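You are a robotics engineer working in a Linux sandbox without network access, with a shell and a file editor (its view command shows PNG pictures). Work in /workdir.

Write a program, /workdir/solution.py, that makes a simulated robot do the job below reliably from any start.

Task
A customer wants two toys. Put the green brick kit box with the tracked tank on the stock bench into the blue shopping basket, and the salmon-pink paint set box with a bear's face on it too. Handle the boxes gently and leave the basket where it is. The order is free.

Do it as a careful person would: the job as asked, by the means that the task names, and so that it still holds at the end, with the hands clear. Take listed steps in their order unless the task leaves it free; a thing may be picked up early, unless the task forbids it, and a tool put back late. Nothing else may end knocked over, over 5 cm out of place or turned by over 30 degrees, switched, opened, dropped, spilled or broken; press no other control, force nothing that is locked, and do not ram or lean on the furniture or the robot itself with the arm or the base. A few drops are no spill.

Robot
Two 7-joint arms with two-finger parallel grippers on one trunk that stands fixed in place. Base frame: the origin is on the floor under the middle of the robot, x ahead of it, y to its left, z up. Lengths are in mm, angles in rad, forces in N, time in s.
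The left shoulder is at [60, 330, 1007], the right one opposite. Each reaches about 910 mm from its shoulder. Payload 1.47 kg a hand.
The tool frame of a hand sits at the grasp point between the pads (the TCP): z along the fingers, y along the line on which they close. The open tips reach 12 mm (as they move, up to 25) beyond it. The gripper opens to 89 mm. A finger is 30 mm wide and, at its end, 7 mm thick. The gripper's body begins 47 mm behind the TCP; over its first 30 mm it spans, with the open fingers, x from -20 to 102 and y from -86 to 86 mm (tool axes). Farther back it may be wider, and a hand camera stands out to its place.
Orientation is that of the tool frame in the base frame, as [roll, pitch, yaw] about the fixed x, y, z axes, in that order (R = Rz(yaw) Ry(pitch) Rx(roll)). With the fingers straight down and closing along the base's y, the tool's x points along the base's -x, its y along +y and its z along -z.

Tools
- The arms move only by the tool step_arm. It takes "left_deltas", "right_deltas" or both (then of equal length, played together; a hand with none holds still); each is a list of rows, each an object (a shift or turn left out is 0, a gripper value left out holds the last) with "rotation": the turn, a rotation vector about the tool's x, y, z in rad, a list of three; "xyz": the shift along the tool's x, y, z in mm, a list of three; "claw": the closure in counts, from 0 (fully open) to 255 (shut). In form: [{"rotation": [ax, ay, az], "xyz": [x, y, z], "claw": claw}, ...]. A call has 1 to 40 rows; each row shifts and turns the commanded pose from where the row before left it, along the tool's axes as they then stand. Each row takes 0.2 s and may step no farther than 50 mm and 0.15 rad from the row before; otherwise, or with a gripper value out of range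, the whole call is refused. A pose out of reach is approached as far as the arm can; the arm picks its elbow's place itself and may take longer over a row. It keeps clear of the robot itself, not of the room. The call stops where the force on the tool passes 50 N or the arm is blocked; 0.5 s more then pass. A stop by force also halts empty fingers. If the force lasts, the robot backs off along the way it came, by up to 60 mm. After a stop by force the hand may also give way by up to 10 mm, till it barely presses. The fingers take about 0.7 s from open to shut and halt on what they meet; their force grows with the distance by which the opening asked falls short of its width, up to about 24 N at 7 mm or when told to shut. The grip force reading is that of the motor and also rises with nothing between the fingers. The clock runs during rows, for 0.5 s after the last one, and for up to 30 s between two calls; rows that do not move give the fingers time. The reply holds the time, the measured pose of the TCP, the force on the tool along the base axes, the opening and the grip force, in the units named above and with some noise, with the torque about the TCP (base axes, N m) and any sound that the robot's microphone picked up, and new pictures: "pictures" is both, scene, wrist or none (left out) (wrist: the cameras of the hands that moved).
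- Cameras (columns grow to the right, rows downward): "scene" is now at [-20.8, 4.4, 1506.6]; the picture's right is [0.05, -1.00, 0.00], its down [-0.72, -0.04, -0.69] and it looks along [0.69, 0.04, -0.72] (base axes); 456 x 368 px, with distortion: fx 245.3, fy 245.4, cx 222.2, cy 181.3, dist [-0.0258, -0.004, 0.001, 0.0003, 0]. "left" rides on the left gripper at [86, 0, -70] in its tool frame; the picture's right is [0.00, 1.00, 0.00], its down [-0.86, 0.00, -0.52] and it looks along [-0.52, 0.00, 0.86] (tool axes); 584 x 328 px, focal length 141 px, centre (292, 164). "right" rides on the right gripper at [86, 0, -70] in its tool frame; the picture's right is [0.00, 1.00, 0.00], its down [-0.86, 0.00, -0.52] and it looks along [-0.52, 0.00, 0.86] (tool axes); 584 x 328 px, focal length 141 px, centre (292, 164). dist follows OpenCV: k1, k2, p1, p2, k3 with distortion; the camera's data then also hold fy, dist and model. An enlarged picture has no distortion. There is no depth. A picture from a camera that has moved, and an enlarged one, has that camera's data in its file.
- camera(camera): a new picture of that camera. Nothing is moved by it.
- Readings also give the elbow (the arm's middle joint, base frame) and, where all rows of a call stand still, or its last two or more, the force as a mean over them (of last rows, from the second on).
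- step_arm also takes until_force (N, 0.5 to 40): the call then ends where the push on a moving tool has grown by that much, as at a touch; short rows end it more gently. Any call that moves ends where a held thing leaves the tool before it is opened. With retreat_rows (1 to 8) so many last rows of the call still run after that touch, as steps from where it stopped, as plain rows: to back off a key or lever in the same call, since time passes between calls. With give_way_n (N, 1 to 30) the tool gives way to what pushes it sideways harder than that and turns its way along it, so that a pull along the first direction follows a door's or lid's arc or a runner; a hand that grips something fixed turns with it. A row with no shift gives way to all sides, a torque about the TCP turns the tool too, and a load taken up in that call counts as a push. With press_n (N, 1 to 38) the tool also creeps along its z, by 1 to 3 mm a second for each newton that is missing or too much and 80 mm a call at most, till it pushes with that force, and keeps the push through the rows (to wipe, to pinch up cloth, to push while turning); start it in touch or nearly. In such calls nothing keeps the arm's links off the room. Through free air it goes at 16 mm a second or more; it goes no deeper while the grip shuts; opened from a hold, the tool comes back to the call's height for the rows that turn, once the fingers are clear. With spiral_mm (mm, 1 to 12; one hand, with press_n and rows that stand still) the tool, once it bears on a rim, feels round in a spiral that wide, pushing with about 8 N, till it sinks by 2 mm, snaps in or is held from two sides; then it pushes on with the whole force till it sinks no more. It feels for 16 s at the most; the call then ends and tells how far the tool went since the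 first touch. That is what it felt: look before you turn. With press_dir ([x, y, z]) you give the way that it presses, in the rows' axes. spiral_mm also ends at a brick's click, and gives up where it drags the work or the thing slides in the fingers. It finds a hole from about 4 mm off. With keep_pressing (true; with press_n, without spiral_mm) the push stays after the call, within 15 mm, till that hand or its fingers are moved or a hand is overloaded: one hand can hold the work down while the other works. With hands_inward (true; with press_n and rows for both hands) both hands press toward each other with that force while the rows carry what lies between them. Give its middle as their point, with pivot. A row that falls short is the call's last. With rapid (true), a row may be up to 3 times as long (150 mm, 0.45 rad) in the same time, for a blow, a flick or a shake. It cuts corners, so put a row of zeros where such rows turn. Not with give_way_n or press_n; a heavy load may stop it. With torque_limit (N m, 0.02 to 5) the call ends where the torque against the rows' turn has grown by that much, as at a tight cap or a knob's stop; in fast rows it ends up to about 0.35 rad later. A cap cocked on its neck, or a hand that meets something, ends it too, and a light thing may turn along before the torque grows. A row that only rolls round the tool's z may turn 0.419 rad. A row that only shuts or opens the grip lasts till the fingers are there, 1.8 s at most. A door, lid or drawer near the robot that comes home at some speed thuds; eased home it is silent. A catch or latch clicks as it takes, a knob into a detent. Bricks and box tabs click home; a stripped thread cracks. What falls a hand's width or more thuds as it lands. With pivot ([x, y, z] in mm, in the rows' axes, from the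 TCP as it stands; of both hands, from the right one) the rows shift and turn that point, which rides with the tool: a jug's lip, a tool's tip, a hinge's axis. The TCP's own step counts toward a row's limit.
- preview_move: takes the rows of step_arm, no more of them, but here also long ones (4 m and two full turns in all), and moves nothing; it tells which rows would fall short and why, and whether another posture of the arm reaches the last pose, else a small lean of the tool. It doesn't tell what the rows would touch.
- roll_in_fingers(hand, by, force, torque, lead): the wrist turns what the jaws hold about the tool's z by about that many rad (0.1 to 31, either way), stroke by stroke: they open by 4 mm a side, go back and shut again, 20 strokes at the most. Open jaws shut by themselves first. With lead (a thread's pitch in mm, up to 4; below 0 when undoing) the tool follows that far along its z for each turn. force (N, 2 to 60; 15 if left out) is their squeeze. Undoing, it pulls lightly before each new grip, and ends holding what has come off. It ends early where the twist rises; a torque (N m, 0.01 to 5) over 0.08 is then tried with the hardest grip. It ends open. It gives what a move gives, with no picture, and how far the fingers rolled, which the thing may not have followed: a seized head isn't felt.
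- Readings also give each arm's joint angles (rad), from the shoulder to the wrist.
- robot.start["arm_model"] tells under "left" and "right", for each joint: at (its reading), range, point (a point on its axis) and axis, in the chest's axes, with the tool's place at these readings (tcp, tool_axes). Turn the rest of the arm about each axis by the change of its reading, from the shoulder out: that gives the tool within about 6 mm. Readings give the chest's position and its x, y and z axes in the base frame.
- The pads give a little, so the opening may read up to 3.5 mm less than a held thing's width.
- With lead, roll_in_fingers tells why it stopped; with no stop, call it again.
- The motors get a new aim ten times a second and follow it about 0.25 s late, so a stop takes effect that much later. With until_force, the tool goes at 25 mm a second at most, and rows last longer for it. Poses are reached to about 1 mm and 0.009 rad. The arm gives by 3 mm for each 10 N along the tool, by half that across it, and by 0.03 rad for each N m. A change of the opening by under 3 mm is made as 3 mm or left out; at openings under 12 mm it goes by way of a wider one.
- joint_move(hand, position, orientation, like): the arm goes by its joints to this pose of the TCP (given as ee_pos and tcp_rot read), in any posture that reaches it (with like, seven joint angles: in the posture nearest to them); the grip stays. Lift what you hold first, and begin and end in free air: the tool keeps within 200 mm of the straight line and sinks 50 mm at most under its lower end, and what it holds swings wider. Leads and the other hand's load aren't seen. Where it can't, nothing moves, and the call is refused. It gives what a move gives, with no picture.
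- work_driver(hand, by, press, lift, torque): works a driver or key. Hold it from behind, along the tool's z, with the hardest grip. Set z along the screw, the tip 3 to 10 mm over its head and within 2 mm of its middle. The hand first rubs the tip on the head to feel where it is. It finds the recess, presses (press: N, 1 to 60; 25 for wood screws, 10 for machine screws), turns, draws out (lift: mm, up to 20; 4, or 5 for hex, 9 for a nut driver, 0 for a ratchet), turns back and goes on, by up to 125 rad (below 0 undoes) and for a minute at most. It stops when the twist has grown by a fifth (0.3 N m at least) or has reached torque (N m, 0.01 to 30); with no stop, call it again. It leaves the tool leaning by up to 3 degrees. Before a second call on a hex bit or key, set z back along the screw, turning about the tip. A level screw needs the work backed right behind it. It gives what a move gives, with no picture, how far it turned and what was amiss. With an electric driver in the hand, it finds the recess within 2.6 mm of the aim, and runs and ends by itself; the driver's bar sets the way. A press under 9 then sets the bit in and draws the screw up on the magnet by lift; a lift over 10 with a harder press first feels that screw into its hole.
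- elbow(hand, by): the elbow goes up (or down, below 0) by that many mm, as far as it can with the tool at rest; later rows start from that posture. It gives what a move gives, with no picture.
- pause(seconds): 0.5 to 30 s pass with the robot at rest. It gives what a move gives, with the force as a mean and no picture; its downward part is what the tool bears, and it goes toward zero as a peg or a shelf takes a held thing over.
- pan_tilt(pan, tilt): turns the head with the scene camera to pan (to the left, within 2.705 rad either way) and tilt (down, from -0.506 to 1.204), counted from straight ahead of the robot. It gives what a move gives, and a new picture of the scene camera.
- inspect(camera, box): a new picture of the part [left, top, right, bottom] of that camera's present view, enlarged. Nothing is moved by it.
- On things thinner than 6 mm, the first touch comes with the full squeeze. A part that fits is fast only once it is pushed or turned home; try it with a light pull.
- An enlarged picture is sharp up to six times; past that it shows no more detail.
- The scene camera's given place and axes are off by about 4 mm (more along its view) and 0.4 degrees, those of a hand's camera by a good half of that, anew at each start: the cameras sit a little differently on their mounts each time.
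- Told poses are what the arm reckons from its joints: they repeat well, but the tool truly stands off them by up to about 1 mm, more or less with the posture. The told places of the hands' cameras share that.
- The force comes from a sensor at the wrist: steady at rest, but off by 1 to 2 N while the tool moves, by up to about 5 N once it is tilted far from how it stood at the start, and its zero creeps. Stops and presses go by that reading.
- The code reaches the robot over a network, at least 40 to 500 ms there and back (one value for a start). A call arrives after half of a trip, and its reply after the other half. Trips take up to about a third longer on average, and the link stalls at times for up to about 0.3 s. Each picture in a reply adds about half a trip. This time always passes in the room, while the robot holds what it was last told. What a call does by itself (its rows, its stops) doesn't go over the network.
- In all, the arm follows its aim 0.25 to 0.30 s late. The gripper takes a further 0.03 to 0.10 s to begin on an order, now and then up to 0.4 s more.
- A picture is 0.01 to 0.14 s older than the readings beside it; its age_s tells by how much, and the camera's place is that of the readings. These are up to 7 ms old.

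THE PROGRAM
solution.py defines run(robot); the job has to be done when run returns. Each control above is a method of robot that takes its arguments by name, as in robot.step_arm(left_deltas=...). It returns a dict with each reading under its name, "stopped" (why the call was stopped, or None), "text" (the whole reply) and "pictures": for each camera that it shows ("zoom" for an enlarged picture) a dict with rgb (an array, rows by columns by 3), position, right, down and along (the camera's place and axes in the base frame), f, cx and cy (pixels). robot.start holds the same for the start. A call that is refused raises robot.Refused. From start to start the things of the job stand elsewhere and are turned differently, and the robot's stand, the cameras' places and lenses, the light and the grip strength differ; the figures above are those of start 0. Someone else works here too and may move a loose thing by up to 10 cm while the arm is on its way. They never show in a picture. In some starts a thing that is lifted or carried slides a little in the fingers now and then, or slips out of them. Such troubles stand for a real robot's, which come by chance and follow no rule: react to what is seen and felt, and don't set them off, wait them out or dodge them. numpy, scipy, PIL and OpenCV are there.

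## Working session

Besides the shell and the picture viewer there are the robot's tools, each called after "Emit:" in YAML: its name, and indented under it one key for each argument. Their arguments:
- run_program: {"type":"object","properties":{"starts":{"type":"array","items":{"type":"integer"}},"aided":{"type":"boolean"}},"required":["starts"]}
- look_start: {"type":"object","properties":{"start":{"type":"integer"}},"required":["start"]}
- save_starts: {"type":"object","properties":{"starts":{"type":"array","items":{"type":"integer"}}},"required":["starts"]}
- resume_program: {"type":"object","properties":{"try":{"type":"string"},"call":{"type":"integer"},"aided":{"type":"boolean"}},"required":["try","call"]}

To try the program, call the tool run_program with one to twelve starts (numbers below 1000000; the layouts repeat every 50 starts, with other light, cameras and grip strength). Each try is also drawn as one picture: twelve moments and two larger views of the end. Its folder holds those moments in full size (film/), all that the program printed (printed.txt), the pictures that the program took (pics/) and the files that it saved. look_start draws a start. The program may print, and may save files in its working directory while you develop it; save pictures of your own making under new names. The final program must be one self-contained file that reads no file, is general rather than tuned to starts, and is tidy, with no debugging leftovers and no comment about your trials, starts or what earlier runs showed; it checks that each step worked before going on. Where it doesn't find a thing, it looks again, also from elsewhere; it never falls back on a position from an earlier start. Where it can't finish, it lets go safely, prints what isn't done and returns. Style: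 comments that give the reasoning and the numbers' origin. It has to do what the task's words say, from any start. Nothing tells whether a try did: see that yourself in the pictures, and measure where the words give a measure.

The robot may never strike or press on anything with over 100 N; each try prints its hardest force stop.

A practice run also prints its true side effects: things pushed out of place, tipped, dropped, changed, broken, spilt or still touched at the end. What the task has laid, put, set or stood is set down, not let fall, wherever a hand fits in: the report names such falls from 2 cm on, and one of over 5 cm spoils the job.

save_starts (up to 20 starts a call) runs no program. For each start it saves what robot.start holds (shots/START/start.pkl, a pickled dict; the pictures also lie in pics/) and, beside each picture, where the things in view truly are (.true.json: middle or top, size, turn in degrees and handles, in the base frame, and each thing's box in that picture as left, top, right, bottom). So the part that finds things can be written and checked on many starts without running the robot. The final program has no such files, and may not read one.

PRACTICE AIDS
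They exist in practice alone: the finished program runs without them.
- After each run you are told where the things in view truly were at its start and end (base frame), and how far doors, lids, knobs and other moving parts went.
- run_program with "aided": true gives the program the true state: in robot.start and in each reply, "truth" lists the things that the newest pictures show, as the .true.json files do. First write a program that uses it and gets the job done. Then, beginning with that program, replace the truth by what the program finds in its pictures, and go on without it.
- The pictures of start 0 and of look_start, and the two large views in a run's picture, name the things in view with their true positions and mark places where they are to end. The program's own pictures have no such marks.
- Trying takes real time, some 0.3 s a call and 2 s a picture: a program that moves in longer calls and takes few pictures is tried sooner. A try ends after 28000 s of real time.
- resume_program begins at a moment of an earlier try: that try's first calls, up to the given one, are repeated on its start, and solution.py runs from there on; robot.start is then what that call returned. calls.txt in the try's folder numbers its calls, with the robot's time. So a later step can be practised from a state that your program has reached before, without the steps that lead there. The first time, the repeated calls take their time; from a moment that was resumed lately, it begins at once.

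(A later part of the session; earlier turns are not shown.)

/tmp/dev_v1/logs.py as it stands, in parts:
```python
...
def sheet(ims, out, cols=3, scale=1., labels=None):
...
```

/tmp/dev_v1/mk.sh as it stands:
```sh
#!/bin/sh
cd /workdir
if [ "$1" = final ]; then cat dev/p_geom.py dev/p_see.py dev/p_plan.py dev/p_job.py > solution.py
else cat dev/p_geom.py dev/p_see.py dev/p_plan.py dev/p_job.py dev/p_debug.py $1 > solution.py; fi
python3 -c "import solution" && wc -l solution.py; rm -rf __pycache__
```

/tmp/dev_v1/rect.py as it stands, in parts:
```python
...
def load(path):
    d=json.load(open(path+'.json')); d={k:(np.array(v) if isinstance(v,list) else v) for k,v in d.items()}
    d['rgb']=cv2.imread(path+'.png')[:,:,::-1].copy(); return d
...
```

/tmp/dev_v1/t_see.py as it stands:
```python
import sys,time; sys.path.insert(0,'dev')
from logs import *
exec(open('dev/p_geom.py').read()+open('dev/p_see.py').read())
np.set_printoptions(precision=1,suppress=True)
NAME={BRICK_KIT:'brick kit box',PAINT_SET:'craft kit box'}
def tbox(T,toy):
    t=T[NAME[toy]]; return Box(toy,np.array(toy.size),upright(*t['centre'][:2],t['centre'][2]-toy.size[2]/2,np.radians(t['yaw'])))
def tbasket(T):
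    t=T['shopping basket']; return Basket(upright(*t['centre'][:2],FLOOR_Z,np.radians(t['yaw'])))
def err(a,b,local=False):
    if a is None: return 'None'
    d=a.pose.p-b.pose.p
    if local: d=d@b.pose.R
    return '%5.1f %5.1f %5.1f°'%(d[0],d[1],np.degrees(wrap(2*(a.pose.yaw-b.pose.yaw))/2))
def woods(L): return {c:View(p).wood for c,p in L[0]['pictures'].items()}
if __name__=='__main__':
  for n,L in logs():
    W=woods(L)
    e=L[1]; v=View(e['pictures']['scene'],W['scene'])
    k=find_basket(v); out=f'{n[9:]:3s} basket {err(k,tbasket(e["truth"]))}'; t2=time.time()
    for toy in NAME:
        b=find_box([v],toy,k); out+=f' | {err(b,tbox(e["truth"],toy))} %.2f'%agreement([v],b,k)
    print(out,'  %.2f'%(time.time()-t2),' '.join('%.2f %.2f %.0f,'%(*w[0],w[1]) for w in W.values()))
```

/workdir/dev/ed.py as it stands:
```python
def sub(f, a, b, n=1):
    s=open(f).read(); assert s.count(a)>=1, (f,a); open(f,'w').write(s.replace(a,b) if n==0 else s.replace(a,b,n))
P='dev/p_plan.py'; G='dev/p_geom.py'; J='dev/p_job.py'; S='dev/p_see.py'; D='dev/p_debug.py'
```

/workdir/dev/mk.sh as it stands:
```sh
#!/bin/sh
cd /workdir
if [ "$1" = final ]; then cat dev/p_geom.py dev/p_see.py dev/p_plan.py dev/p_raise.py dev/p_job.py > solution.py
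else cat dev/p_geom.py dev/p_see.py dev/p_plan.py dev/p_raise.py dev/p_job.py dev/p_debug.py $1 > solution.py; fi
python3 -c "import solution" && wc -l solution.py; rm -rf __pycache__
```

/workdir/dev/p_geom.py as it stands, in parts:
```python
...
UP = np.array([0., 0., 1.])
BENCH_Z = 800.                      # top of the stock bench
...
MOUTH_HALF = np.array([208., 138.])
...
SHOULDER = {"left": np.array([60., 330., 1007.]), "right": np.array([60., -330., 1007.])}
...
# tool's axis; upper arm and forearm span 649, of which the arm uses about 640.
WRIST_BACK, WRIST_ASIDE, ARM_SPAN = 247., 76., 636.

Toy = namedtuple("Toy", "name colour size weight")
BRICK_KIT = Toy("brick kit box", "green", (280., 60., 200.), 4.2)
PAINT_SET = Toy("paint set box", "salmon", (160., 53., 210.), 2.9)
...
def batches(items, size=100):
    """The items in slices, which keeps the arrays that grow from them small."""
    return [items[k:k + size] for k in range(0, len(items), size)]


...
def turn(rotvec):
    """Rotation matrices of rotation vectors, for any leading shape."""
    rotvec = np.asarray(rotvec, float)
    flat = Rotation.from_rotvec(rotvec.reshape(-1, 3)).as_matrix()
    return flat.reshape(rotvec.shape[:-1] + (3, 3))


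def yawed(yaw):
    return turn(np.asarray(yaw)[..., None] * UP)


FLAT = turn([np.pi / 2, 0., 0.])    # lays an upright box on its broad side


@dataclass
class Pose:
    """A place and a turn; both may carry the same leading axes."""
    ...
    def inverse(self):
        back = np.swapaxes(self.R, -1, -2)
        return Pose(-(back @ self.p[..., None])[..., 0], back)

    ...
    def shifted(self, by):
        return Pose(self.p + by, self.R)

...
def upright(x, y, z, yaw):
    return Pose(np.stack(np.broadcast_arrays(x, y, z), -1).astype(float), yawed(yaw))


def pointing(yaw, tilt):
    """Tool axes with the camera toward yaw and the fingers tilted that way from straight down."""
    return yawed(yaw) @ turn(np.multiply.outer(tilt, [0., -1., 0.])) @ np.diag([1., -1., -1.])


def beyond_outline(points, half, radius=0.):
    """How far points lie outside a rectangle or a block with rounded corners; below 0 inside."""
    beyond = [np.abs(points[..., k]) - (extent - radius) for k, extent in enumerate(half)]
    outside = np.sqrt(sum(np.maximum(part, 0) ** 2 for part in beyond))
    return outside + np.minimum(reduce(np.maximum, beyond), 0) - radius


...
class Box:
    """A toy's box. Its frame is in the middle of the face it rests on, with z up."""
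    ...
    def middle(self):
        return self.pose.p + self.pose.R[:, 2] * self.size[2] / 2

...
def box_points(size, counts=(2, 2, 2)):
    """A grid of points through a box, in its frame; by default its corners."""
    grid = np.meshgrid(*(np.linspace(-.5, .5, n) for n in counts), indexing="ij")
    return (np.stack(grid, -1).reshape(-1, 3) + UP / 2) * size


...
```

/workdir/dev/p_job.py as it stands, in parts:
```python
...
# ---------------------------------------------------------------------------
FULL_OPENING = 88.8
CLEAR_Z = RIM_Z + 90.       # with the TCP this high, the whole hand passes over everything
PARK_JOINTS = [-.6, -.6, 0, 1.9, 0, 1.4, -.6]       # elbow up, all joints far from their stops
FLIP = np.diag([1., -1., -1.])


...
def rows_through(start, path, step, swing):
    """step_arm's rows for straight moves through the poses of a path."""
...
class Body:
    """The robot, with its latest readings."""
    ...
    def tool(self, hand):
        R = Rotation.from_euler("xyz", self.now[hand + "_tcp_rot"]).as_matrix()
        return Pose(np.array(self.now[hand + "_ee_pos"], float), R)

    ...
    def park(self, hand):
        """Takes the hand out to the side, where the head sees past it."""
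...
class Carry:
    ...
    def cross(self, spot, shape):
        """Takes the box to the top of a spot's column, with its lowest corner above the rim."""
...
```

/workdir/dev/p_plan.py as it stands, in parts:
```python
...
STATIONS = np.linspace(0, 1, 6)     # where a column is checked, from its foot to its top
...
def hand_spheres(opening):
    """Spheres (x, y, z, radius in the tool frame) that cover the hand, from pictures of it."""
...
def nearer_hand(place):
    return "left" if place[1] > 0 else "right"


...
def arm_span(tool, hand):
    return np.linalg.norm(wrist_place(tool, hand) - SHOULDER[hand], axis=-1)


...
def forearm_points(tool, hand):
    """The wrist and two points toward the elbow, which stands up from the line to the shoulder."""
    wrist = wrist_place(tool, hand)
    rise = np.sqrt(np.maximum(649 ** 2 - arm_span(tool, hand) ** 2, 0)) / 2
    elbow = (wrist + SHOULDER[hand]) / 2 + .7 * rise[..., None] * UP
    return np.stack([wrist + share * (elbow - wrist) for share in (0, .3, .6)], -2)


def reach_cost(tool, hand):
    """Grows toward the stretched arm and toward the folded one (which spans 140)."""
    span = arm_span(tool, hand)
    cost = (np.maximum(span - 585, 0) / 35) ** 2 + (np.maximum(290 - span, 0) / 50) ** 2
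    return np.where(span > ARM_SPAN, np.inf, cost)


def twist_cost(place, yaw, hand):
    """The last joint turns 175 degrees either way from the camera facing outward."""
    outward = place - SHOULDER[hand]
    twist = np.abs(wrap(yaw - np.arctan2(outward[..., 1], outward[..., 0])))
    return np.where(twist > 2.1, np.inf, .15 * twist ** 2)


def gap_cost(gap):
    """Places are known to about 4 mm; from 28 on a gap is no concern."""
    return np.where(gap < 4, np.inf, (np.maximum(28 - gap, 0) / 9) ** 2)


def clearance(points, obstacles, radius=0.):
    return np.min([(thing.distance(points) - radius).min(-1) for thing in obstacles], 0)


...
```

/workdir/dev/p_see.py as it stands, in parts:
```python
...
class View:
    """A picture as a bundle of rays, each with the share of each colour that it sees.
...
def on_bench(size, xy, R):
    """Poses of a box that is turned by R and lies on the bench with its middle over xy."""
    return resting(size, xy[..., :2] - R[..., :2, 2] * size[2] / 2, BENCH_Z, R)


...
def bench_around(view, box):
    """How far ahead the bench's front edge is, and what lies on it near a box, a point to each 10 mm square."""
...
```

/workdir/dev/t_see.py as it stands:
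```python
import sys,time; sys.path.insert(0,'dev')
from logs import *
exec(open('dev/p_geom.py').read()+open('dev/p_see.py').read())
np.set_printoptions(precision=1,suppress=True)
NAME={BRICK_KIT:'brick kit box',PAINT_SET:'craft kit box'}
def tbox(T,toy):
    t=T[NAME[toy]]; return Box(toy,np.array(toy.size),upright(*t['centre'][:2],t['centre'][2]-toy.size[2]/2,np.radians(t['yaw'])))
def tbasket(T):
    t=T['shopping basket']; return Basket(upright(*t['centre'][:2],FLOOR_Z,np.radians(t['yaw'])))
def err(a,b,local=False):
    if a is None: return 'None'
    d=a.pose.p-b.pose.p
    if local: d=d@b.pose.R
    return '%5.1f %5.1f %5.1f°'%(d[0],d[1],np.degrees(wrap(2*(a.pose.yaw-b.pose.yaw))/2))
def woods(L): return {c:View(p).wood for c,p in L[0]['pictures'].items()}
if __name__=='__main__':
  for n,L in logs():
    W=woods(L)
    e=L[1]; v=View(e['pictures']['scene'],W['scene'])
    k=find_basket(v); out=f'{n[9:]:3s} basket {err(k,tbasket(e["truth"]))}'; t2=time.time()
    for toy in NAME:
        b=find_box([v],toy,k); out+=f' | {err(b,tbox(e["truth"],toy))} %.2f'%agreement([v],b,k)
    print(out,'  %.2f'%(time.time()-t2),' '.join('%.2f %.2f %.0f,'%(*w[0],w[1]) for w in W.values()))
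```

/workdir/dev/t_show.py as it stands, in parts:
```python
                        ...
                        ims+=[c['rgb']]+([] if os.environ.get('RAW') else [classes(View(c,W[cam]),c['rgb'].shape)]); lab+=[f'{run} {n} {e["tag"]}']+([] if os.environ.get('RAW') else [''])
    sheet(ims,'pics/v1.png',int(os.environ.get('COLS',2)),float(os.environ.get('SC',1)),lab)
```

View /workdir/runs/016_start112/film.png

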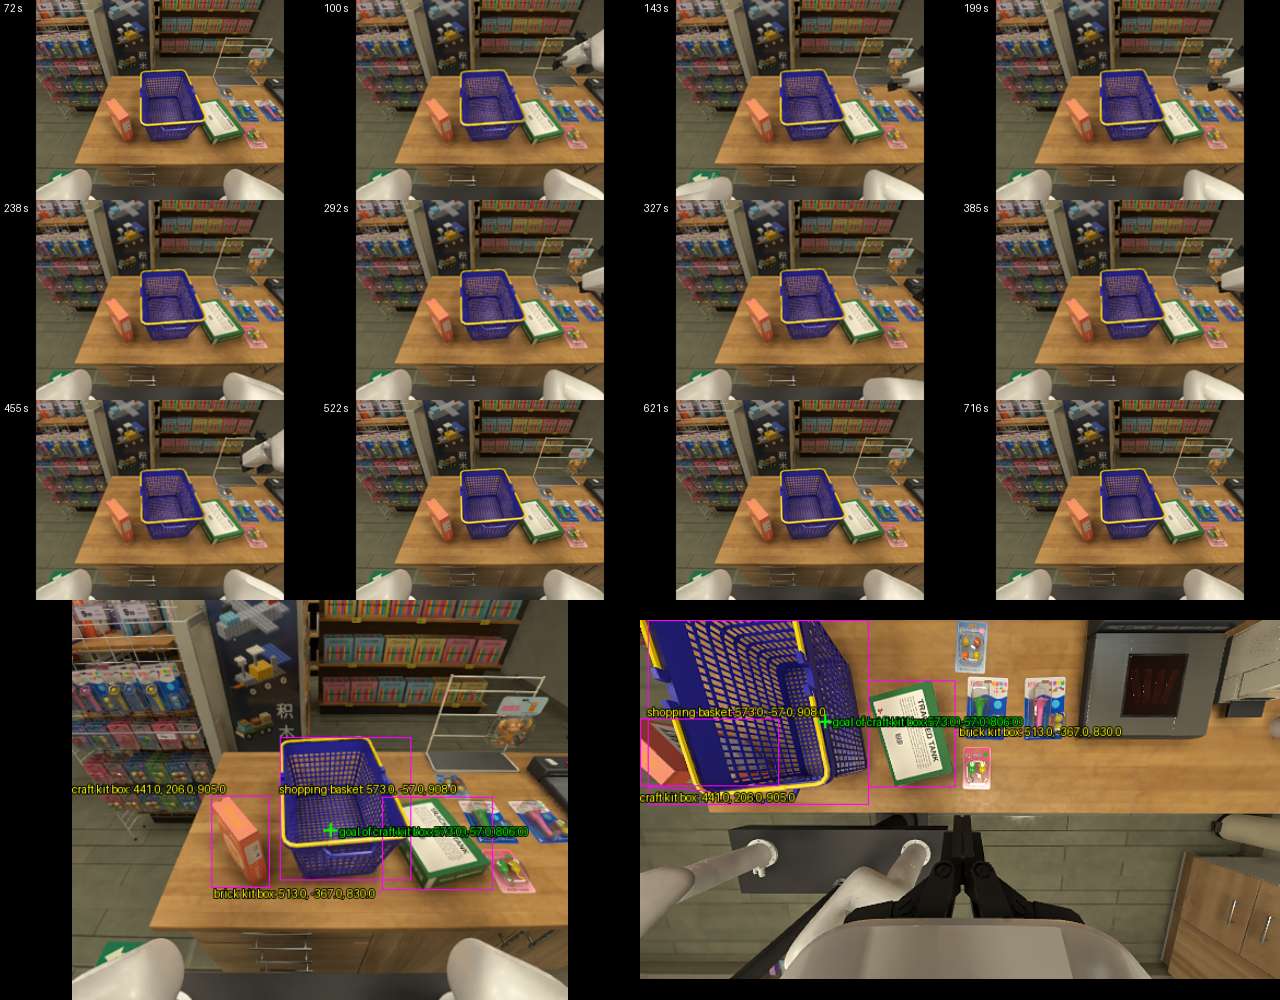

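```bash
cd /workdir; cat dev/x_prev.py; for d in runs/011* runs/014*; do echo == $d; grep -v '^ *$' $d/printed.txt | cut -c1-330 | tail -32; done
```

```text
def level(psi):
    z = np.array([np.cos(psi), np.sin(psi), 0]); x = np.array([-np.sin(psi), np.cos(psi), 0]) * (1 if psi >= 0 else -1)
    return np.stack([x, np.cross(z, x), z], 1)
def _run(robot):
    body = Body(robot); hand = 'right'; first = True
    for y in (-450, -350, -250, -150, -50, 100, 250):
        line = ''
        for psi in np.radians([60, 45, 25, -25, -45, -60]):
            grip = Pose(np.array([260., y, 830.]), level(psi))
            off = grip.shifted(-60 * unit(grip.R[:, 2] + [1, 0, 0]))
            stand = Pose(np.array([450., y, 1070.]), turn([0, np.pi / 2, 0]) @ grip.R)
            high = Pose(np.array([330., y, 1200.]), stand.R)
            path = list(glide(body.tool(hand), high, hand, 3)) + [off.shifted(200 * UP), off, grip, Pose(np.array([310., y, 1010.]), turn([0, np.pi / 4, 0]) @ grip.R), stand]
            rows = rows_through(body.tool(hand), path, 2000., 3.)
            r = robot.preview_move(right_deltas=rows)
            if first: print({k: v for k, v in r.items() if k != 'truth'}); first = False
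            print(y, round(np.degrees(psi)), r['text'][:260].replace('\n', ' '))
== runs/011_start8
  1   66.9 l fingers<_run<_run_code     [330, 520, 1270] F [-0.1, -0.6, 0.5] w 0.0 21.7 el [-43, 281, 1282] q7 -0.6 
  2   70.5 l travel<_run                [544, 303, 1052] F [0.0, -0.3, 0.7] w 0.0 21.9 el [116, 328, 1299] q7 0.1 
        truth [('brick', [480.0, -346.0, 900.0], 25.0, 0), ('shopp', [650.0, -50.0, 908.0], 0.0, 0), ('craft', [542.0, 303.0, 826.0], -29.0, 90)]
  4   72.5 l _run<_run_code             [542, 304, 900] F [0.3, -0.1, 0.7] w 0.0 22.3 el [148, 338, 1291] q7 0.1 
  5   74.6 l _run<_run_code             [542, 303, 878] F [0.0, 0.2, 1.4] w 0.0 21.3 el [157, 341, 1288] q7 0.1 stopped in row 2 (left hand): the force on the tool changed by as much as was asked; the commanded pose now lies on the row's line, as far along as the tool got
  6   76.0 l _run<_run_code<_run_module [542, 303, 877] F [-3.4, 0.4, 8.3] w 0.0 22.1 el [158, 340, 1288] q7 0.1 
  7   77.9 l _run<_run_code             [531, 303, 878] F [4.1, 0.4, 7.6] w 0.0 22.2 el [145, 337, 1292] q7 0.1 
  8   79.9 l _run<_run_code             [516, 303, 877] F [3.8, -1.1, 7.9] w 0.0 22.0 el [133, 333, 1296] q7 0.1 
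        truth [('brick', [480.0, -346.0, 900.0], 25.0, 0), ('shopp', [650.0, -50.0, 908.0], 0.0, 0), ('craft', [517.0, 303.0, 826.0], -28.0, 90)]
 10   81.7 l _run<_run_code<_run_module [516, 303, 877] F [1.1, 0.5, 16.9] w 0.0 21.7 el [133, 333, 1295] q7 0.1 
 11   83.6 l _run<_run_code             [504, 303, 877] F [6.0, -0.9, 16.8] w 0.0 22.0 el [120, 329, 1298] q7 0.1 
 12   85.6 l _run<_run_code             [487, 303, 877] F [0.5, 0.3, 17.8] w 0.0 22.3 el [106, 325, 1301] q7 0.1 
        truth [('brick', [480.0, -346.0, 900.0], 25.0, 0), ('shopp', [650.0, -50.0, 908.0], 0.0, 0), ('craft', [487.0, 303.0, 826.0], -29.0, 90)]
 14   87.4 l _run<_run_code<_run_module [487, 303, 876] F [-3.8, 0.6, 27.4] w 0.0 21.8 el [107, 325, 1301] q7 0.1 
 15   89.3 l _run<_run_code             [480, 302, 877] F [11.3, -1.2, 25.8] w 0.0 22.4 el [96, 321, 1302] q7 0.0 
 16   91.3 l _run<_run_code             [463, 302, 877] F [8.1, -3.6, 27.2] w 0.0 21.6 el [81, 317, 1304] q7 0.0 
        truth [('brick', [480.0, -346.0, 900.0], 25.0, 0), ('shopp', [650.0, -50.0, 908.0], 0.0, 0), ('craft', [464.0, 301.0, 826.0], -30.0, 90)]
 18   93.1 l _run<_run_code             [454, 303, 957] F [0.1, 0.4, 0.0] w 0.0 22.0 el [40, 307, 1303] q7 -0.0 
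        truth [('brick', [480.0, -346.0, 900.0], 25.0, 0), ('shopp', [650.0, -50.0, 908.0], 0.0, 0), ('craft', [463.0, 302.0, 826.0], -30.0, 90)]
== runs/014_start112
-350 -45 right hand would fall short: row 4, 5, 6, 7 (row 4: the arm would meet the robot's body; short by 39.0 mm and 0.279 rad; another posture of the arm reaches the last pose)
-350 -60 right hand would fall short: row 4, 5, 6, 7 (row 4: the arm would meet the robot's body; short by 25.0 mm and 0.175 rad; another posture of the arm reaches the last pose)
-250 60 right hand would fall short: row 4, 5, 6, 7 (row 4: the arm would meet the robot's body; short by 26.0 mm and 0.192 rad; another posture of the arm reaches the last pose)
-250 45 right hand would fall short: row 4, 5, 6, 7 (row 4: the arm would meet the robot's body; short by 61.0 mm and 0.454 rad; another posture of the arm reaches the last pose)
-250 25 right hand would fall short: row 4, 5, 6, 7, 8 (row 4: the arm would meet the robot's body; short by 54.0 mm and 0.401 rad; another posture of the arm reaches the last pose)
-250 -25 right hand would fall short: row 4, 5, 6, 7, 8 (row 4: the arm would meet the robot's body; short by 25.0 mm and 0.175 rad; another posture of the arm reaches the last pose)
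-250 -45 right hand would fall short: row 8 (row 8: joint 3, 7 at its end (1 is at the shoulder); short by 153.0 mm and 0.803 rad; another posture of the arm reaches the last pose)
-250 -60 right hand would fall short: row 4, 5, 6, 7, 8 (row 4: the arm would meet the robot's body; short by 12.0 mm and 0.087 rad; another posture of the arm reaches the last pose)
-150 60 right hand would fall short: row 4, 5, 6, 7 (row 4: the arm would meet the robot's body; short by 77.0 mm and 0.576 rad; another posture of the arm reaches the last pose)
-150 45 right hand would fall short: row 4, 5, 6, 7 (row 4: the arm would meet the robot's body; short by 87.0 mm and 0.646 rad; another posture of the arm reaches the last pose)
-150 25 right hand would fall short: row 4, 5, 6, 7 (row 4: joint 4 at its end (1 is at the shoulder); short by 50.0 mm and 0.367 rad; another posture of the arm reaches the last pose)
-150 -25 right hand would fall short: row 5, 6, 7, 8 (row 5: the arm would meet the robot's body; short by 3.0 mm and 0.0 rad; another posture of the arm reaches the last pose)
-150 -45 right hand would fall short: row 5, 6, 7, 8 (row 5: the arm would meet the robot's body; short by 90.0 mm and 0.0 rad; another posture of the arm reaches the last pose)
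-150 -60 right hand would fall short: row 5, 6, 7, 8 (row 5: the arm would meet the robot's body; short by 80.0 mm and 0.0 rad; another posture of the arm reaches the last pose)
-50 60 right hand would fall short: row 4, 5, 6, 7 (row 4: joint 4 at its end (1 is at the shoulder); short by 69.0 mm and 0.506 rad; another posture of the arm reaches the last pose)
-50 45 right hand would fall short: row 4, 5, 6, 7 (row 4: joint 4 at its end (1 is at the shoulder); short by 59.0 mm and 0.419 rad; another posture of the arm reaches the last pose)
-50 25 right hand would fall short: row 6 (row 6: the arm would meet the robot's body; short by 60.0 mm and 0.0 rad; another posture of the arm reaches the last pose)
-50 -25 right hand would fall short: row 4, 5, 6, 7 (row 4: the arm would meet the robot's body; short by 33.0 mm and 0.227 rad; another posture of the arm reaches the last pose)
-50 -45 right hand would fall short: row 4, 5, 6, 7, 8 (row 4: the arm would meet the other arm; short by 85.0 mm and 0.628 rad; another posture of the arm reaches the last pose)
-50 -60 right hand would fall short: row 4, 5, 6, 7 (row 4: the arm would meet the robot's body; short by 83.0 mm and 0.628 rad; another posture of the arm reaches the last pose)
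100 60 right hand would fall short: row 7, 8 (row 7: joint 5 at its end (1 is at the shoulder); short by 108.0 mm and 0.436 rad; another posture of the arm reaches the last pose)
100 45 right hand would fall short: row 5 (row 5: the arm would meet the robot's body; short by 4.0 mm and 0.0 rad; another posture of the arm reaches the last pose)
100 25 right hand would fall short: row 5, 6 (row 5: the arm would meet the robot's body; short by 4.0 mm and 0.0 rad; another posture of the arm reaches the last pose)
100 -25 right hand would fall short: row 3, 4, 5, 6, 7, 8 (row 3: the arm is stretched; short by 52.0 mm and 0.14 rad; no clear posture reaches the last pose from here; it does with the tool turned by [0.0, -0.471, 0.227] rad about the base axes)
100 -45 right hand would fall short: row 3, 4, 5, 6, 7, 8 (row 3: the arm is stretched; short by 90.0 mm and 0.244 rad; no clear posture reaches the last pose from here; it does with the tool turned by [0.367, -0.262, 0.262] rad about the base axes)
100 -60 right hand would fall short: row 3, 4, 5, 6, 7, 8 (row 3: the arm is stretched; short by 102.0 mm and 0.279 rad; no clear posture reaches the last pose from here)
250 60 right hand would fall short: row 4, 5, 6, 7 (row 4: the arm would meet the other arm; short by 42.0 mm and 0.297 rad; another posture of the arm reaches the last pose)
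250 45 right hand would fall short: row 4, 5, 6, 7 (row 4: the arm would meet the other arm; short by 59.0 mm and 0.436 rad; another posture of the arm reaches the last pose)
250 25 right hand would fall short: row 4, 5, 6, 7 (row 4: the arm would meet the other arm; short by 60.0 mm and 0.436 rad; another posture of the arm reaches the last pose)
250 -25 right hand would fall short: row 3, 4, 5, 6, 7, 8 (row 3: the arm is stretched; short by 189.0 mm and 0.384 rad; no clear posture reaches the last pose from here)
250 -45 right hand would fall short: row 3, 4, 5, 6, 7, 8 (row 3: the arm is stretched; short by 226.0 mm and 0.471 rad; no clear posture reaches the last pose from here)
250 -60 right hand would fall short: row 3, 4, 5, 6, 7, 8 (row 3: the arm is stretched; short by 244.0 mm and 0.559 rad; no clear posture reaches the last pose from here)
```

```bash
cd /workdir; grep -v '^ *$' runs/014*/printed.txt | cut -c1-420 | head -12; python3 - <<'E'
import json,glob
for k in range(20):
    f=glob.glob(f'shots/{k}/pics/*scene.true.json')[0]
    T=json.load(open(f))
    T=T if isinstance(T,list) else T.get('things',T)
    print(k,[(t['name'][:7],[round(x) for x in t['centre'][:2]],round(t.get('yaw',0))) for t in T if 'centre' in t and t['centre'][2]<1000 and t['centre'][0]<1100])
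E
```

```text
{'stopped': None, 'text': "right hand would fall short: row 5, 6 (row 5: the arm would meet the robot's body; short by 42.0 mm and 0.0 rad; another posture of the arm reaches the last pose)", 'right hand would fall short': "row 5, 6 (row 5: the arm would meet the robot's body; short by 42.0 mm and 0.0 rad; another posture of the arm reaches the last pose)", 'pictures': {}}
-450 60 right hand would fall short: row 5, 6 (row 5: the arm would meet the robot's body; short by 42.0 mm and 0.0 rad; another posture of the arm reaches the last pose)
-450 45 right hand would fall short: row 5, 6 (row 5: the arm would meet the robot's body; short by 35.0 mm and 0.0 rad; another posture of the arm reaches the last pose)
-450 25 right hand would fall short: row 4, 5, 6, 7 (row 4: the arm would meet the robot's body; short by 6.0 mm and 0.035 rad; another posture of the arm reaches the last pose)
-450 -25 right hand would fall short: row 4, 5, 6, 7, 8 (row 4: the arm would meet the robot's body; short by 56.0 mm and 0.401 rad; another posture of the arm reaches the last pose)
-450 -45 right hand would fall short: row 4, 5, 6, 7 (row 4: joint 4, 7 at its end (1 is at the shoulder); short by 44.0 mm and 0.314 rad; another posture of the arm reaches the last pose)
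-450 -60 right hand would fall short: row 4, 5, 6, 7 (row 4: joint 4, 7 at its end (1 is at the shoulder); short by 43.0 mm and 0.314 rad; another posture of the arm reaches the last pose)
-350 60 right hand would fall short: row 4, 5, 6, 7 (row 4: the arm would meet the robot's body; short by 12.0 mm and 0.087 rad; another posture of the arm reaches the last pose)
-350 45 right hand would fall short: row 4, 5, 6, 7 (row 4: the arm would meet the robot's body; short by 24.0 mm and 0.175 rad; another posture of the arm reaches the last pose)
-350 25 right hand would fall short: row 4, 5, 6, 7 (row 4: the arm would meet the robot's body; short by 29.0 mm and 0.209 rad; another posture of the arm reaches the last pose)
-350 -25 right hand would fall short: row 4, 5, 6, 7 (row 4: the arm would meet the robot's body; short by 51.0 mm and 0.367 rad; another posture of the arm reaches the last pose)
-350 -45 right hand would fall short: row 4, 5, 6, 7 (row 4: the arm would meet the robot's body; short by 39.0 mm and 0.279 rad; another posture of the arm reaches the last pose)
0 [('brick k', [568, -272], -178), ('shoppin', [819, -45], 179), ('craft k', [695, 316], 19)]
1 [('brick k', [843, -351], 164), ('shoppin', [526, -27], 178), ('craft k', [464, 338], -14), ('sticky ', [455, -520], -90)]
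2 [('brick k', [729, -336], -150), ('shoppin', [650, -50], 0), ('craft k', [629, 210], 104)]
3 [('brick k', [482, -221], 180), ('shoppin', [739, 139], 77), ('craft k', [473, 292], 81)]
4 [('brick k', [685, -273], 158), ('shoppin', [799, 26], 5), ('craft k', [698, 399], -14)]
5 [('brick k', [375, -364], -174), ('shoppin', [570, -4], -6), ('craft k', [668, 330], 19)]
6 [('brick k', [575, -329], 3), ('shoppin', [717, -45], 178), ('craft k', [596, 220], -115)]
7 [('brick k', [478, -302], -141), ('shoppin', [878, 14], 88), ('craft k', [458, 249], 170)]
8 [('brick k', [480, -346], 25), ('shoppin', [650, -50], 0), ('craft k', [604, 418], -30)]
9 [('brick k', [816, -257], 3), ('shoppin', [680, -10], -5), ('craft k', [620, 247], 146)]
10 [('brick k', [734, -266], -159), ('shoppin', [650, 0], 0), ('craft k', [713, 294], 80)]
11 [('brick k', [603, -379], -17), ('shoppin', [607, -17], 175), ('craft k', [412, 287], -74)]
12 [('brick k', [401, -437], -8), ('shoppin', [559, -58], 4), ('craft k', [441, 206], -141)]
13 [('brick k', [723, -333], 20), ('shoppin', [665, -54], -8), ('craft k', [784, 198], 12)]
14 [('brick k', [772, -294], -169), ('shoppin', [772, 111], -83), ('craft k', [489, 284], -26), ('sticky ', [505, -470], -90)]
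15 [('brick k', [663, -287], 170), ('shoppin', [700, -50], 0), ('craft k', [481, 326], 98)]
16 [('brick k', [561, -201], -13), ('shoppin', [397, 170], -86), ('craft k', [754, 319], -67)]
17 [('brick k', [741, -322], -39), ('shoppin', [605, -24], 177), ('craft k', [545, 345], -31)]
18 [('brick k', [506, -297], 159), ('shoppin', [632, 26], -4), ('craft k', [506, 263], 171)]
19 [('brick k', [591, -451], -7), ('shoppin', [683, -69], 177), ('craft k', [670, 293], -79)]
```

```bash
cd /workdir; cat > dev/x_prev.py <<'E'
def _run(robot):
    body = Body(robot); hand = 'right'
    for h in SHOULDER: body.park(h)
    for x in (225, 300):
      for y in (-300, -380, -460, -540):
        for cam in (1, -1):
          line = ''
          for psi in np.radians([60, 75, 90]):
            z = np.array([np.cos(psi), np.sin(psi), 0]); ax = np.array([np.sin(psi), -np.cos(psi), 0]) * cam
            R = turn([-.15, 0, 0]) @ np.stack([ax, np.cross(z, ax), z], 1)
            grip = Pose(np.array([x, y, 830.]), R)
            off = grip.shifted(-60 * R[:, 2])
            hinge = np.array([x, y + 170., 800.])
            sw = [Pose(hinge + turn([-a, 0, 0]) @ (grip.p - hinge), turn([-a, 0, 0]) @ R) for a in (.7, 1.42)]
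            mid = Pose(np.array([300., y - 100, 1100.]), sw[0].R)
            path = [mid, off.shifted(150 * UP), off, grip] + sw
            rows = rows_through(body.tool(hand), path, 2000., 3.)
            t = robot.preview_move(right_deltas=rows)['text']
            line += ' | %d: %s' % (round(np.degrees(psi)), t.replace('right hand would fall short: ', '').replace("the arm would meet the robot's", '').replace('another posture of the arm reaches the last pose', 'alt').replace('(1 is at the shoulder)', '')[:75])
          print(x, y, cam, line)
E
dev/mk.sh dev/x_prev.py
```

```text
1261 solution.py
```

Emit:
run_program:
  starts: [112]
  aided: true

```text
start 112: the program ran to its end; ended at 14 s after 50 calls; force stops 0; side effects: none; picture: runs/019_start112/film.png
truly, at the start (base frame, mm): brick kit box middle [401.0, -437.0, 900.0], turned -8.0 degrees; shopping basket middle [559.0, -58.0, 908.0], turned 4.0 degrees; craft kit box middle [441.0, 206.0, 905.0], turned -141.0 degrees; left basket handle middle [394.0, -70.0, 1021.0], turned to -0.0 degrees (shut 0.0, open 97.0)
truly, at the end (base frame, mm): brick kit box middle [401.0, -437.0, 900.0], turned -8.0 degrees; shopping basket middle [559.0, -58.0, 908.0], turned 4.0 degrees; craft kit box middle [441.0, 206.0, 905.0], turned -141.0 degrees
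truly, parts that move: left basket handle turns from 0 (shut) to 97 (open) degrees: -0 at the start, -0 to -0 on the way, -0 at the end
```

```bash
cd /workdir; grep -v '^ *$' runs/019*/printed.txt | cut -c1-300 | tail -17
```

```text
  2    5.8 r park<_run<_run_code        [330, -521, 1270] F [-0.2, 0.1, -0.3] w 88.9 0.0 el [-43, -280, 1282] q7 -0.6 
225 -300 1  | 60: row 4, 5, 6 (row 4:  body; short by 44.0 mm and 0.0 rad; alt) | 75: row 5, 6 (row 5: joint 2, 4 at its end ; short by 47.0 mm and 0.279 rad; al | 90: every row is in reach
225 -300 -1  | 60: row 2, 3, 4, 5, 6 (row 2:  body; short by 62.0 mm and 0.262 rad; alt) | 75: row 2, 3, 4, 5, 6 (row 2:  body; short by 5.0 mm and 0.017 rad; alt) | 90: row 5, 6, 7 (row 5:  body; short by 33.0 mm and 0.0 rad; alt)
225 -380 1  | 60: row 5, 6 (row 5:  body; short by 21.0 mm and 0.122 rad; alt) | 75: every row is in reach | 90: every row is in reach
225 -380 -1  | 60: row 3, 4, 5, 6 (row 3:  body; short by 33.0 mm and 0.0 rad; alt) | 75: row 3, 4, 5, 6 (row 3:  body; short by 22.0 mm and 0.0 rad; alt) | 90: row 5, 6, 7 (row 5:  body; short by 50.0 mm and 0.017 rad; alt)
225 -460 1  | 60: row 6 (row 6:  body; short by 57.0 mm and 0.349 rad; alt) | 75: every row is in reach | 90: every row is in reach
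225 -460 -1  | 60: row 3, 4, 5, 6 (row 3: joint 2, 7 at its end ; short by 37.0 mm and 0.0 rad | 75: row 3, 4, 5, 6 (row 3: joint 2, 7 at its end ; short by 27.0 mm and 0.017 r | 90: row 4, 5, 7 (row 4: joint 2, 7 at its end ; short by 23.0 mm and 0.0 rad; a
225 -540 1  | 60: every row is in reach | 75: every row is in reach | 90: every row is in reach
225 -540 -1  | 60: row 3, 4, 5, 6 (row 3: joint 2, 7 at its end ; short by 51.0 mm and 0.0 rad | 75: row 3, 4, 5, 6 (row 3: joint 2, 7 at its end ; short by 43.0 mm and 0.0 rad | 90: row 4, 5, 6 (row 4: joint 2, 7 at its end ; short by 36.0 mm and 0.0 rad; a
300 -300 1  | 60: row 5, 6 (row 5:  body; short by 65.0 mm and 0.384 rad; alt) | 75: every row is in reach | 90: every row is in reach
300 -300 -1  | 60: row 3, 4, 5, 6 (row 3:  body; short by 25.0 mm and 0.0 rad; alt) | 75: row 4 (row 4:  body; short by 60.0 mm and 0.0 rad; alt) | 90: every row is in reach
300 -380 1  | 60: every row is in reach | 75: every row is in reach | 90: every row is in reach
300 -380 -1  | 60: row 3, 4, 5 (row 3:  body; short by 30.0 mm and 0.0 rad; alt) | 75: row 3, 4 (row 3:  body; short by 12.0 mm and 0.0 rad; alt) | 90: every row is in reach
300 -460 1  | 60: every row is in reach | 75: every row is in reach | 90: every row is in reach
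300 -460 -1  | 60: row 3, 4, 5 (row 3:  body; short by 34.0 mm and 0.0 rad; alt) | 75: row 3, 4 (row 3: joint 2, 7 at its end ; short by 23.0 mm and 0.0 rad; alt) | 90: row 4, 5 (row 4: joint 2, 7 at its end ; short by 20.0 mm and 0.0 rad; alt)
300 -540 1  | 60: every row is in reach | 75: every row is in reach | 90: every row is in reach
300 -540 -1  | 60: row 3, 4, 5 (row 3: joint 2, 7 at its end ; short by 44.0 mm and 0.0 rad; a | 75: row 3, 4, 5 (row 3: joint 2, 7 at its end ; short by 39.0 mm and 0.0 rad; a | 90: row 4, 5 (row 4: joint 2, 7 at its end ; short by 34.0 mm and 0.0 rad; alt)
```

```bash
cd /workdir; mkdir -p /tmp/dev_v2 && cp dev/*.py /tmp/dev_v2/; cat > dev/p_raise.py <<'E'


# ---------------------------------------------------------------------------
# Planning for a box that has fallen flat
#
# Lying, it is too wide for the gripper. So the open fingers push it along the
# bench until its outer front corner juts over the edge. There the hand takes
# that corner from the side and swings the box up.
# ---------------------------------------------------------------------------
CORNER_INSET = np.array([18., 20.])     # from the corner to the TCP: the pads lie wholly on the box
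# The hand at the edge is turned so far toward the bench that its body stays in front of
# it, and dips so far that its camera stays above it.
SIDE_YAW, SIDE_DIP = .17, .12
PUSHER = np.array([-15., 0., -10.])     # in the tool frame: where the fingers' flanks meet a box's top edge
PUSH_TILTS = np.radians([0, 20, 35, 50])


def as_slab(box):
    """A lying box as a low upright one, whose x and y lie along the bench."""
    return Box(box.toy, box.size[[0, 2, 1]], upright(*box.middle[:2], BENCH_Z, box.pose.yaw))


def corner_grips(size, poses, hand):
    """For poses of a slab: how far it is turned outward, its sides ahead and across, and where to grip it."""
    side = np.sign(SHOULDER[hand][1])
    quarters = np.round(poses.yaw / (np.pi / 2)).astype(int)
    yaw = poses.yaw - quarters * np.pi / 2
    sides = np.stack([size[quarters % 2], size[1 - quarters % 2]], -1)
    corner = (sides / 2 - CORNER_INSET) * [-1, side]
    place = poses.p + (yawed(yaw)[..., :2] @ corner[..., None])[..., 0] + size[2] / 2 * UP
    return side * yaw, sides, Pose(place, yawed(side * SIDE_YAW) @ turn([side * (SIDE_DIP - np.pi / 2), 0, 0]) @ FLIP)


def raising_costs(size, poses, hand, edge):
    """What it costs to raise a slab from these poses."""
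    outward, _, tool = corner_grips(size, poses, hand)
    # The lower finger's linkage, 20 to each side, has to pass in front of the edge, while the
    # box's middle stays well behind it. Folded to less than 225, the arm meets its own mount.
    cost = gap_cost(2 * (edge - 20 - tool.p[..., 0])) + gap_cost(poses.p[..., 0] - edge - 22)
    cost += .5 * gap_cost((arm_span(tool, hand) - 220) / 2)
    # Turned outward by more than 0.5 rad, the box would be in the way of the hand's camera.
    return cost + gap_cost(100 * (.54 - outward)) / 2 + gap_cost(100 * (outward + .4)) / 2


def swing_up(slab, hand, obstacles):
    """The box as it will stand, the tool's pose at the lying box, and its poses from there up."""
    outward, (length, height), grip = corner_grips(slab.size, slab.pose, hand)
    side, size = np.sign(SHOULDER[hand][1]), np.array([length, slab.size[2], height])
    hold = Pose(np.array([CORNER_INSET[0] - length / 2, 0, height - CORNER_INSET[1]]), pointing(0., SIDE_YAW - outward))
    # On its way up the box also slides back onto the bench, as far as there is room.
    ends = upright(slab.pose.p[0] + np.array([70., 35., 0.]), slab.pose.p[1], BENCH_Z, np.full(3, side * outward))
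    end = ends[np.argmax(np.minimum(clearance(ends.place(box_points(size, (5, 2, 4))), obstacles), 30))]
    share = np.linspace(0, 1, 9)[:, None]
    R = end.R @ turn((1 - share) * [side * (SIDE_DIP - np.pi / 2), 0, 0])
    poses = on_bench(size, slab.pose.p + share ** 2 * (end.p - slab.pose.p), R).shifted(3 * UP)
    return Box(slab.toy, size, end), grip, poses @ hold


def pushes(size, lengths):
    """Pushes that a slab follows: its poses on the way, the fingers' place and yaw on it, and the effort."""
    face, drift, lever, length = (grid.ravel() for grid in np.meshgrid(
        np.arange(4), [-.3, -.15, 0, .15, .3], np.linspace(-1, 1, 7), lengths))
    depth, breadth = size[face % 2] / 2, size[1 - face % 2] / 2
    # The push may point 0.3 rad off square without slipping. It acts anywhere between the two
    # fingers, and turns the slab by its lever about the middle, against the friction at the ends.
    offset = lever * (breadth - 55)
    swing = (offset - depth * np.tan(drift)) / depth ** 2 * length
    swings = swing[:, None] * STATIONS
    chords = length[:, None] * STATIONS * np.sinc(swings / 2 / np.pi)
    heading = (face * np.pi / 2 + drift)[:, None] + swings / 2
    ways = upright(-chords * np.cos(heading), -chords * np.sin(heading), 0., swings)
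    fingers = upright(0., 0., np.full(len(face), size[2]), face * np.pi / 2) @ upright(depth, offset, 0., 0 * depth)
    efforts = 5 + length / 100 + 3 * np.abs(drift) + 2 * np.abs(swing)
    gentle = np.abs(swing) < .8
    return ways[gentle], fingers[gentle], efforts[gentle]


def push_costs(slab, ways, fingers, hand, obstacles, clutter):
    """The cost of each way of the slab with the fingers at their place on it, and the tool's poses for it."""
    outline = box_points(slab.size, (5, 5, 2))
    gaps = clearance(ways.place(outline), obstacles)
    costs = .3 * gap_cost(gaps[:, 1:].min(1) + np.maximum(14 - gaps[:, 0], 0))
    # Small things on the bench are in the way by the area that the slab or the fingers would sweep.
    contact = ways @ fingers[:, None]
    swept = beyond_outline(ways.inverse().place(clutter), slab.size[:2] / 2 + 5) < 0
    swept[:, 0] = beyond_outline(contact[:, 0].inverse().place(clutter) - [30, 0, 0], [30, 55]) < 0
    costs += .5 * swept.any(1).sum(1)
    R = pointing(0., PUSH_TILTS)
    tool = contact[:, None] @ Pose(-R @ PUSHER, R)[:, None]
    spheres = hand_spheres(FULL_OPENING)
    gap = np.minimum(clearance(tool.place(spheres[:, :3]), obstacles, spheres[:, 3]),
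                     clearance(forearm_points(tool, hand), obstacles, 55.))
    arm = (reach_cost(tool, hand) + .5 * gap_cost(gap) + twist_cost(tool.p, tool.yaw, hand)).max(-1) + PUSH_TILTS
    return costs + arm.min(1), tool[np.arange(len(arm)), arm.argmin(1)]


def best_push(slab, hand, obstacles, edge, clutter):
    """The first of up to two pushes after which a slab can be raised, as the tool's poses, and the whole cost."""
    ways, fingers, efforts = pushes(slab.size, [15, 30, 50, 80, 120, 180])
    firsts = [(0., slab.pose, None)]
    for chosen in batches(np.arange(len(ways)), 50):
        moved = slab.pose @ ways[chosen]
        costs, tools = push_costs(slab, moved, fingers[chosen], hand, obstacles, clutter)
        costs += efforts[chosen] + gap_cost(moved.p[:, -1, 0] - edge - 22)
        firsts += [(costs[k], moved[k, -1], tools[k]) for k in np.flatnonzero(np.isfinite(costs))]
    ways, fingers, efforts = pushes(slab.size, np.arange(10, 560, 8))
    best = None, np.inf
    for cost, start, path in sorted(firsts, key=lambda first: first[0]):
        totals = cost + efforts + raising_costs(slab.size, start @ ways[:, -1], hand, edge)
        chosen = np.argsort(totals)[:min(60, (totals < best[1]).sum())]
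        if len(chosen):
            costs, tools = push_costs(slab, start @ ways[chosen], fingers[chosen], hand, obstacles, clutter)
            costs += totals[chosen]
            if costs.min() < best[1]:
                best = tools[costs.argmin()] if path is None else path, costs.min()
    return best
E
python3 - <<'E'
import sys; sys.path.insert(0,'dev')
from ed import *
sub(J,"FULL_OPENING = 88.8\n","")
sub(J,"FLIP = np.diag([1., -1., -1.])\n","")
sub(G,"Toy = namedtuple","FULL_OPENING = 88.8\n\nToy = namedtuple")
sub(G,"# about 640.\n","# about 640.\n") if False else None
sub(G,"247., 76., 636.\n\nFULL","247., 76., 636.\nFULL")
sub(G,"on its broad side\n","on its broad side\nFLIP = np.diag([1., -1., -1.])      # the tool's axes with the fingers down and the camera ahead\n")
sub(G,"@ np.diag([1., -1., -1.])\n\n\ndef beyond","@ FLIP\n\n\ndef beyond")
E
cat > dev/t_raise.py <<'E'
import sys; sys.path.insert(0,'dev')
from t_see import *
exec(open('dev/p_plan.py').read()+open('dev/p_raise.py').read())
np.set_printoptions(precision=0,suppress=True)
def flat(T,toy):
    t=T[NAME[toy]]; size=np.array(toy.size); return Box(toy,size,on_bench(size,np.array(t['centre']),yawed(np.radians(t['yaw']))@FLAT))
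import matplotlib; matplotlib.use('Agg'); import matplotlib.pyplot as plt
fig,axs=plt.subplots(2,4,figsize=(16,9)); axs=axs.ravel()
def poly(ax,pose,half,c,**k):
    q=pose.place(np.array([[1,1,0],[1,-1,0],[-1,-1,0],[-1,1,0],[1,1,0]])*[half[0],half[1],0]); ax.plot(-q[:,1],q[:,0],c,**k)
for ax,(r,toy) in zip(axs,[('012_start101',BRICK_KIT),('012_start105',BRICK_KIT),('012_start113',BRICK_KIT),('013_start112',BRICK_KIT),('013_start118',BRICK_KIT),('013_start100',BRICK_KIT),('013_start115',PAINT_SET),('013_start117',PAINT_SET)]):
    L=pickle.load(open(f'runs/{r}/log2.pkl','rb')); W=woods(L); e=L[-2] if toy is BRICK_KIT else L[-3]; cam=next(iter(e['pictures'])); T=L[-1]['truth']
    box=flat(T,toy); k=tbasket(T); other=tbox(T,[t for t in NAME if t is not toy][0])
    edge,cl=bench_around(View(e['pictures'][cam],W[cam]),box); t0=time.time()
    slab=as_slab(box); hand=nearer_hand(box.middle)
    path,cost=best_push(slab,hand,[k,other],edge,cl)
    print(r,box.middle,np.degrees(box.pose.yaw).round(),'basket',k.pose.p[:2],'edge',round(edge),len(cl),'%.0fs'%(time.time()-t0),round(cost,1))
    ax.plot(-cl[:,1],cl[:,0],'k.',ms=2); poly(ax,k.pose,MOUTH_HALF+19,'b'); poly(ax,slab.pose,slab.size/2,'g'); ax.axhline(edge); ax.set_aspect('equal'); ax.set_title(f'{r} {cost:.1f}'); ax.set_ylim(150,1000)
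    if path is not None:
        print('     ',path.p[0],path.p[-1],np.degrees([path[0].yaw,path[-1].yaw,np.arccos(-path.R[0,2,2])]))
        lev=lambda q: upright(*q.p,q.yaw)
        poly(ax,lev(path[-1])@lev(path[0]).inverse()@slab.pose,slab.size/2,'r')
        for q in path: poly(ax,lev(q),[15,50],'m',lw=.5)
plt.tight_layout(); plt.savefig('pics/v1.png',dpi=80)
E
export OMP_NUM_THREADS=1; python3 dev/t_raise.py
```

```text
Traceback (most recent call last):
  File "/workdir/dev/t_raise.py", line 7, in <module>
    import matplotlib; matplotlib.use('Agg'); import matplotlib.pyplot as plt
    ^^^^^^^^^^^^^^^^^
ModuleNotFoundError: No module named 'matplotlib'
```

```bash
cd /workdir; cat dev/t_see.py | head -50; python3 - <<'E'
s=open('dev/t_raise.py').read()
s=s.replace("""import matplotlib; matplotlib.use('Agg'); import matplotlib.pyplot as plt
fig,axs=plt.subplots(2,4,figsize=(16,9)); axs=axs.ravel()
""","""axs=[np.full((400,400,3),255,np.uint8) for _ in range(8)]; lab=[]
px=lambda q: np.int32(np.stack([200-(q[...,1]-Y0)*.45,400-(q[...,0]-130)*.45],-1))
""")
s=s.replace("ax.plot(-q[:,1],q[:,0],c,**k)","cv2.polylines(ax,[px(q)],True,dict(b=(0,0,255),g=(0,150,0),r=(255,0,0),m=(255,0,255))[c])")
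s=s.replace("ax.plot(-cl[:,1],cl[:,0],'k.',ms=2);","Y0=box.middle[1]; [cv2.circle(ax,tuple(map(int,q)),1,(90,90,90)) for q in px(cl)];")
s=s.replace("ax.axhline(edge); ax.set_aspect('equal'); ax.set_title(f'{r} {cost:.1f}'); ax.set_ylim(150,1000)","cv2.polylines(ax,[px(np.array([[edge,-900],[edge,900]]))],False,(0,0,0)); lab.append(f'{r} {cost:.1f}')")
s=s.replace("plt.tight_layout(); plt.savefig('pics/v1.png',dpi=80)","sheet(axs,'pics/v1.png',4,1,lab)")
open('dev/t_raise.py','w').write(s)
E
export OMP_NUM_THREADS=1; python3 dev/t_raise.py
```

```text
import sys,time; sys.path.insert(0,'dev')
from logs import *
exec(open('dev/p_geom.py').read()+open('dev/p_see.py').read())
np.set_printoptions(precision=1,suppress=True)
NAME={BRICK_KIT:'brick kit box',PAINT_SET:'craft kit box'}
def tbox(T,toy):
    t=T[NAME[toy]]; return Box(toy,np.array(toy.size),upright(*t['centre'][:2],t['centre'][2]-toy.size[2]/2,np.radians(t['yaw'])))
def tbasket(T):
    t=T['shopping basket']; return Basket(upright(*t['centre'][:2],FLOOR_Z,np.radians(t['yaw'])))
def err(a,b,local=False):
    if a is None: return 'None'
    d=a.pose.p-b.pose.p
    if local: d=d@b.pose.R
    return '%5.1f %5.1f %5.1f°'%(d[0],d[1],np.degrees(wrap(2*(a.pose.yaw-b.pose.yaw))/2))
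def woods(L): return {c:View(p).wood for c,p in L[0]['pictures'].items()}
if __name__=='__main__':
  for n,L in logs():
    W=woods(L)
    e=L[1]; v=View(e['pictures']['scene'],W['scene'])
    k=find_basket(v); out=f'{n[9:]:3s} basket {err(k,tbasket(e["truth"]))}'; t2=time.time()
    for toy in NAME:
        b=find_box([v],toy,k); out+=f' | {err(b,tbox(e["truth"],toy))} %.2f'%agreement([v],b,k)
    print(out,'  %.2f'%(time.time()-t2),' '.join('%.2f %.2f %.0f,'%(*w[0],w[1]) for w in W.values()))
012_start101 [ 619. -430.  830.] 170.0 basket [526. -27.] edge 371 2234 11s 22.7
      [ 777. -443.  856.] [ 616. -405.  856.] [-10.  -3.  20.]
012_start105 [ 464. -300.  830.] 178.0 basket [570.  -4.] edge 450 2577 1s 15.4
      [ 411. -181.  865.] [ 417. -269.  865.] [ 88. 100.  50.]
012_start113 [ 581. -486.  830.] -44.0 basket [665. -54.] edge 429 1942 1s 8.4
      [ 641. -384.  850.] [ 522. -449.  850.] [46. 72.  0.]
013_start112 [ 513. -367.  830.] 14.0 basket [559. -57.] edge 450 2506 1s 5.8
      [ 674. -373.  850.] [ 664. -379.  850.] [14. 13.  0.]
013_start118 [ 564. -382.  830.] 175.0 basket [633.  33.] edge 415 2040 1s 5.6
      [ 718. -396.  850.] [ 661. -390.  850.] [-5. -5. nan]
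013_start100 [ 571. -406.  830.] -178.0 basket [819. -45.] edge 210 1684 11s 17.8
      [ 727. -446.  850.] [ 452. -421.  850.] [  2. -17.   0.]
013_start115 [473. 387. 826.] -126.0 basket [700. -50.] edge 450 2129 1s 8.5
      [444. 291. 843.] [551. 426. 843.] [-126.  -85.    0.]
013_start117 [349. 395. 826.] 77.0 basket [605. -24.] edge 413 2256 0s inf/workdir/dev/t_raise.py:20: RuntimeWarning: invalid value encountered in arccos
  print('     ',path.p[0],path.p[-1],np.degrees([path[0].yaw,path[-1].yaw,np.arccos(-path.R[0,2,2])]))
```

```bash
cd /workdir; sed -i "s/e=L\[-2\] if toy is BRICK_KIT else L\[-3\];/e=L[-1];/; s/np.arccos(-path.R\[0,2,2\])/np.arccos(min(1,-path.R[0,2,2]))/" dev/t_raise.py; export OMP_NUM_THREADS=1; python3 dev/t_raise.py
```

```text
012_start101 [ 619. -430.  830.] 170.0 basket [526. -27.] edge 181 2573 18s 29.8
      [ 543. -533.  850.] [ 529. -508.  850.] [-100. -108.    0.]
012_start105 [ 464. -300.  830.] 178.0 basket [570.  -4.] edge 159 3135 15s 24.2
      [ 618. -320.  850.] [ 405. -321.  850.] [ -2. -11.   0.]
012_start113 [ 581. -486.  830.] -44.0 basket [665. -54.] edge 203 1685 4s 18.2
      [ 705. -585.  856.] [ 458. -300.  856.] [-44.  -7.  20.]
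013_start112 [ 513. -367.  830.] 14.0 basket [559. -57.] edge 159 3130 20s 46.6
      [ 458. -499.  850.] [ 430. -474.  850.] [-76. -86.   0.]
013_start118 [ 564. -382.  830.] 175.0 basket [633.  33.] edge 180 1910 10s 17.4
      [ 716. -425.  850.] [ 425. -356.  850.] [ -5. -13.   0.]
013_start100 [ 571. -406.  830.] -178.0 basket [819. -45.] edge 450 2062 1s 5.6
      [ 726. -401.  850.] [ 684. -402.  850.] [2. 2. 0.]
013_start115 [473. 387. 826.] -126.0 basket [700. -50.] edge 328 2339 1s 7.8
      [556. 444. 843.] [476. 314. 843.] [54. 18.  0.]
013_start117 [349. 395. 826.] 77.0 basket [605. -24.] edge 251 3026 2s 6.3
      [472. 392. 843.] [422. 429. 843.] [-13.  -2.   0.]
```

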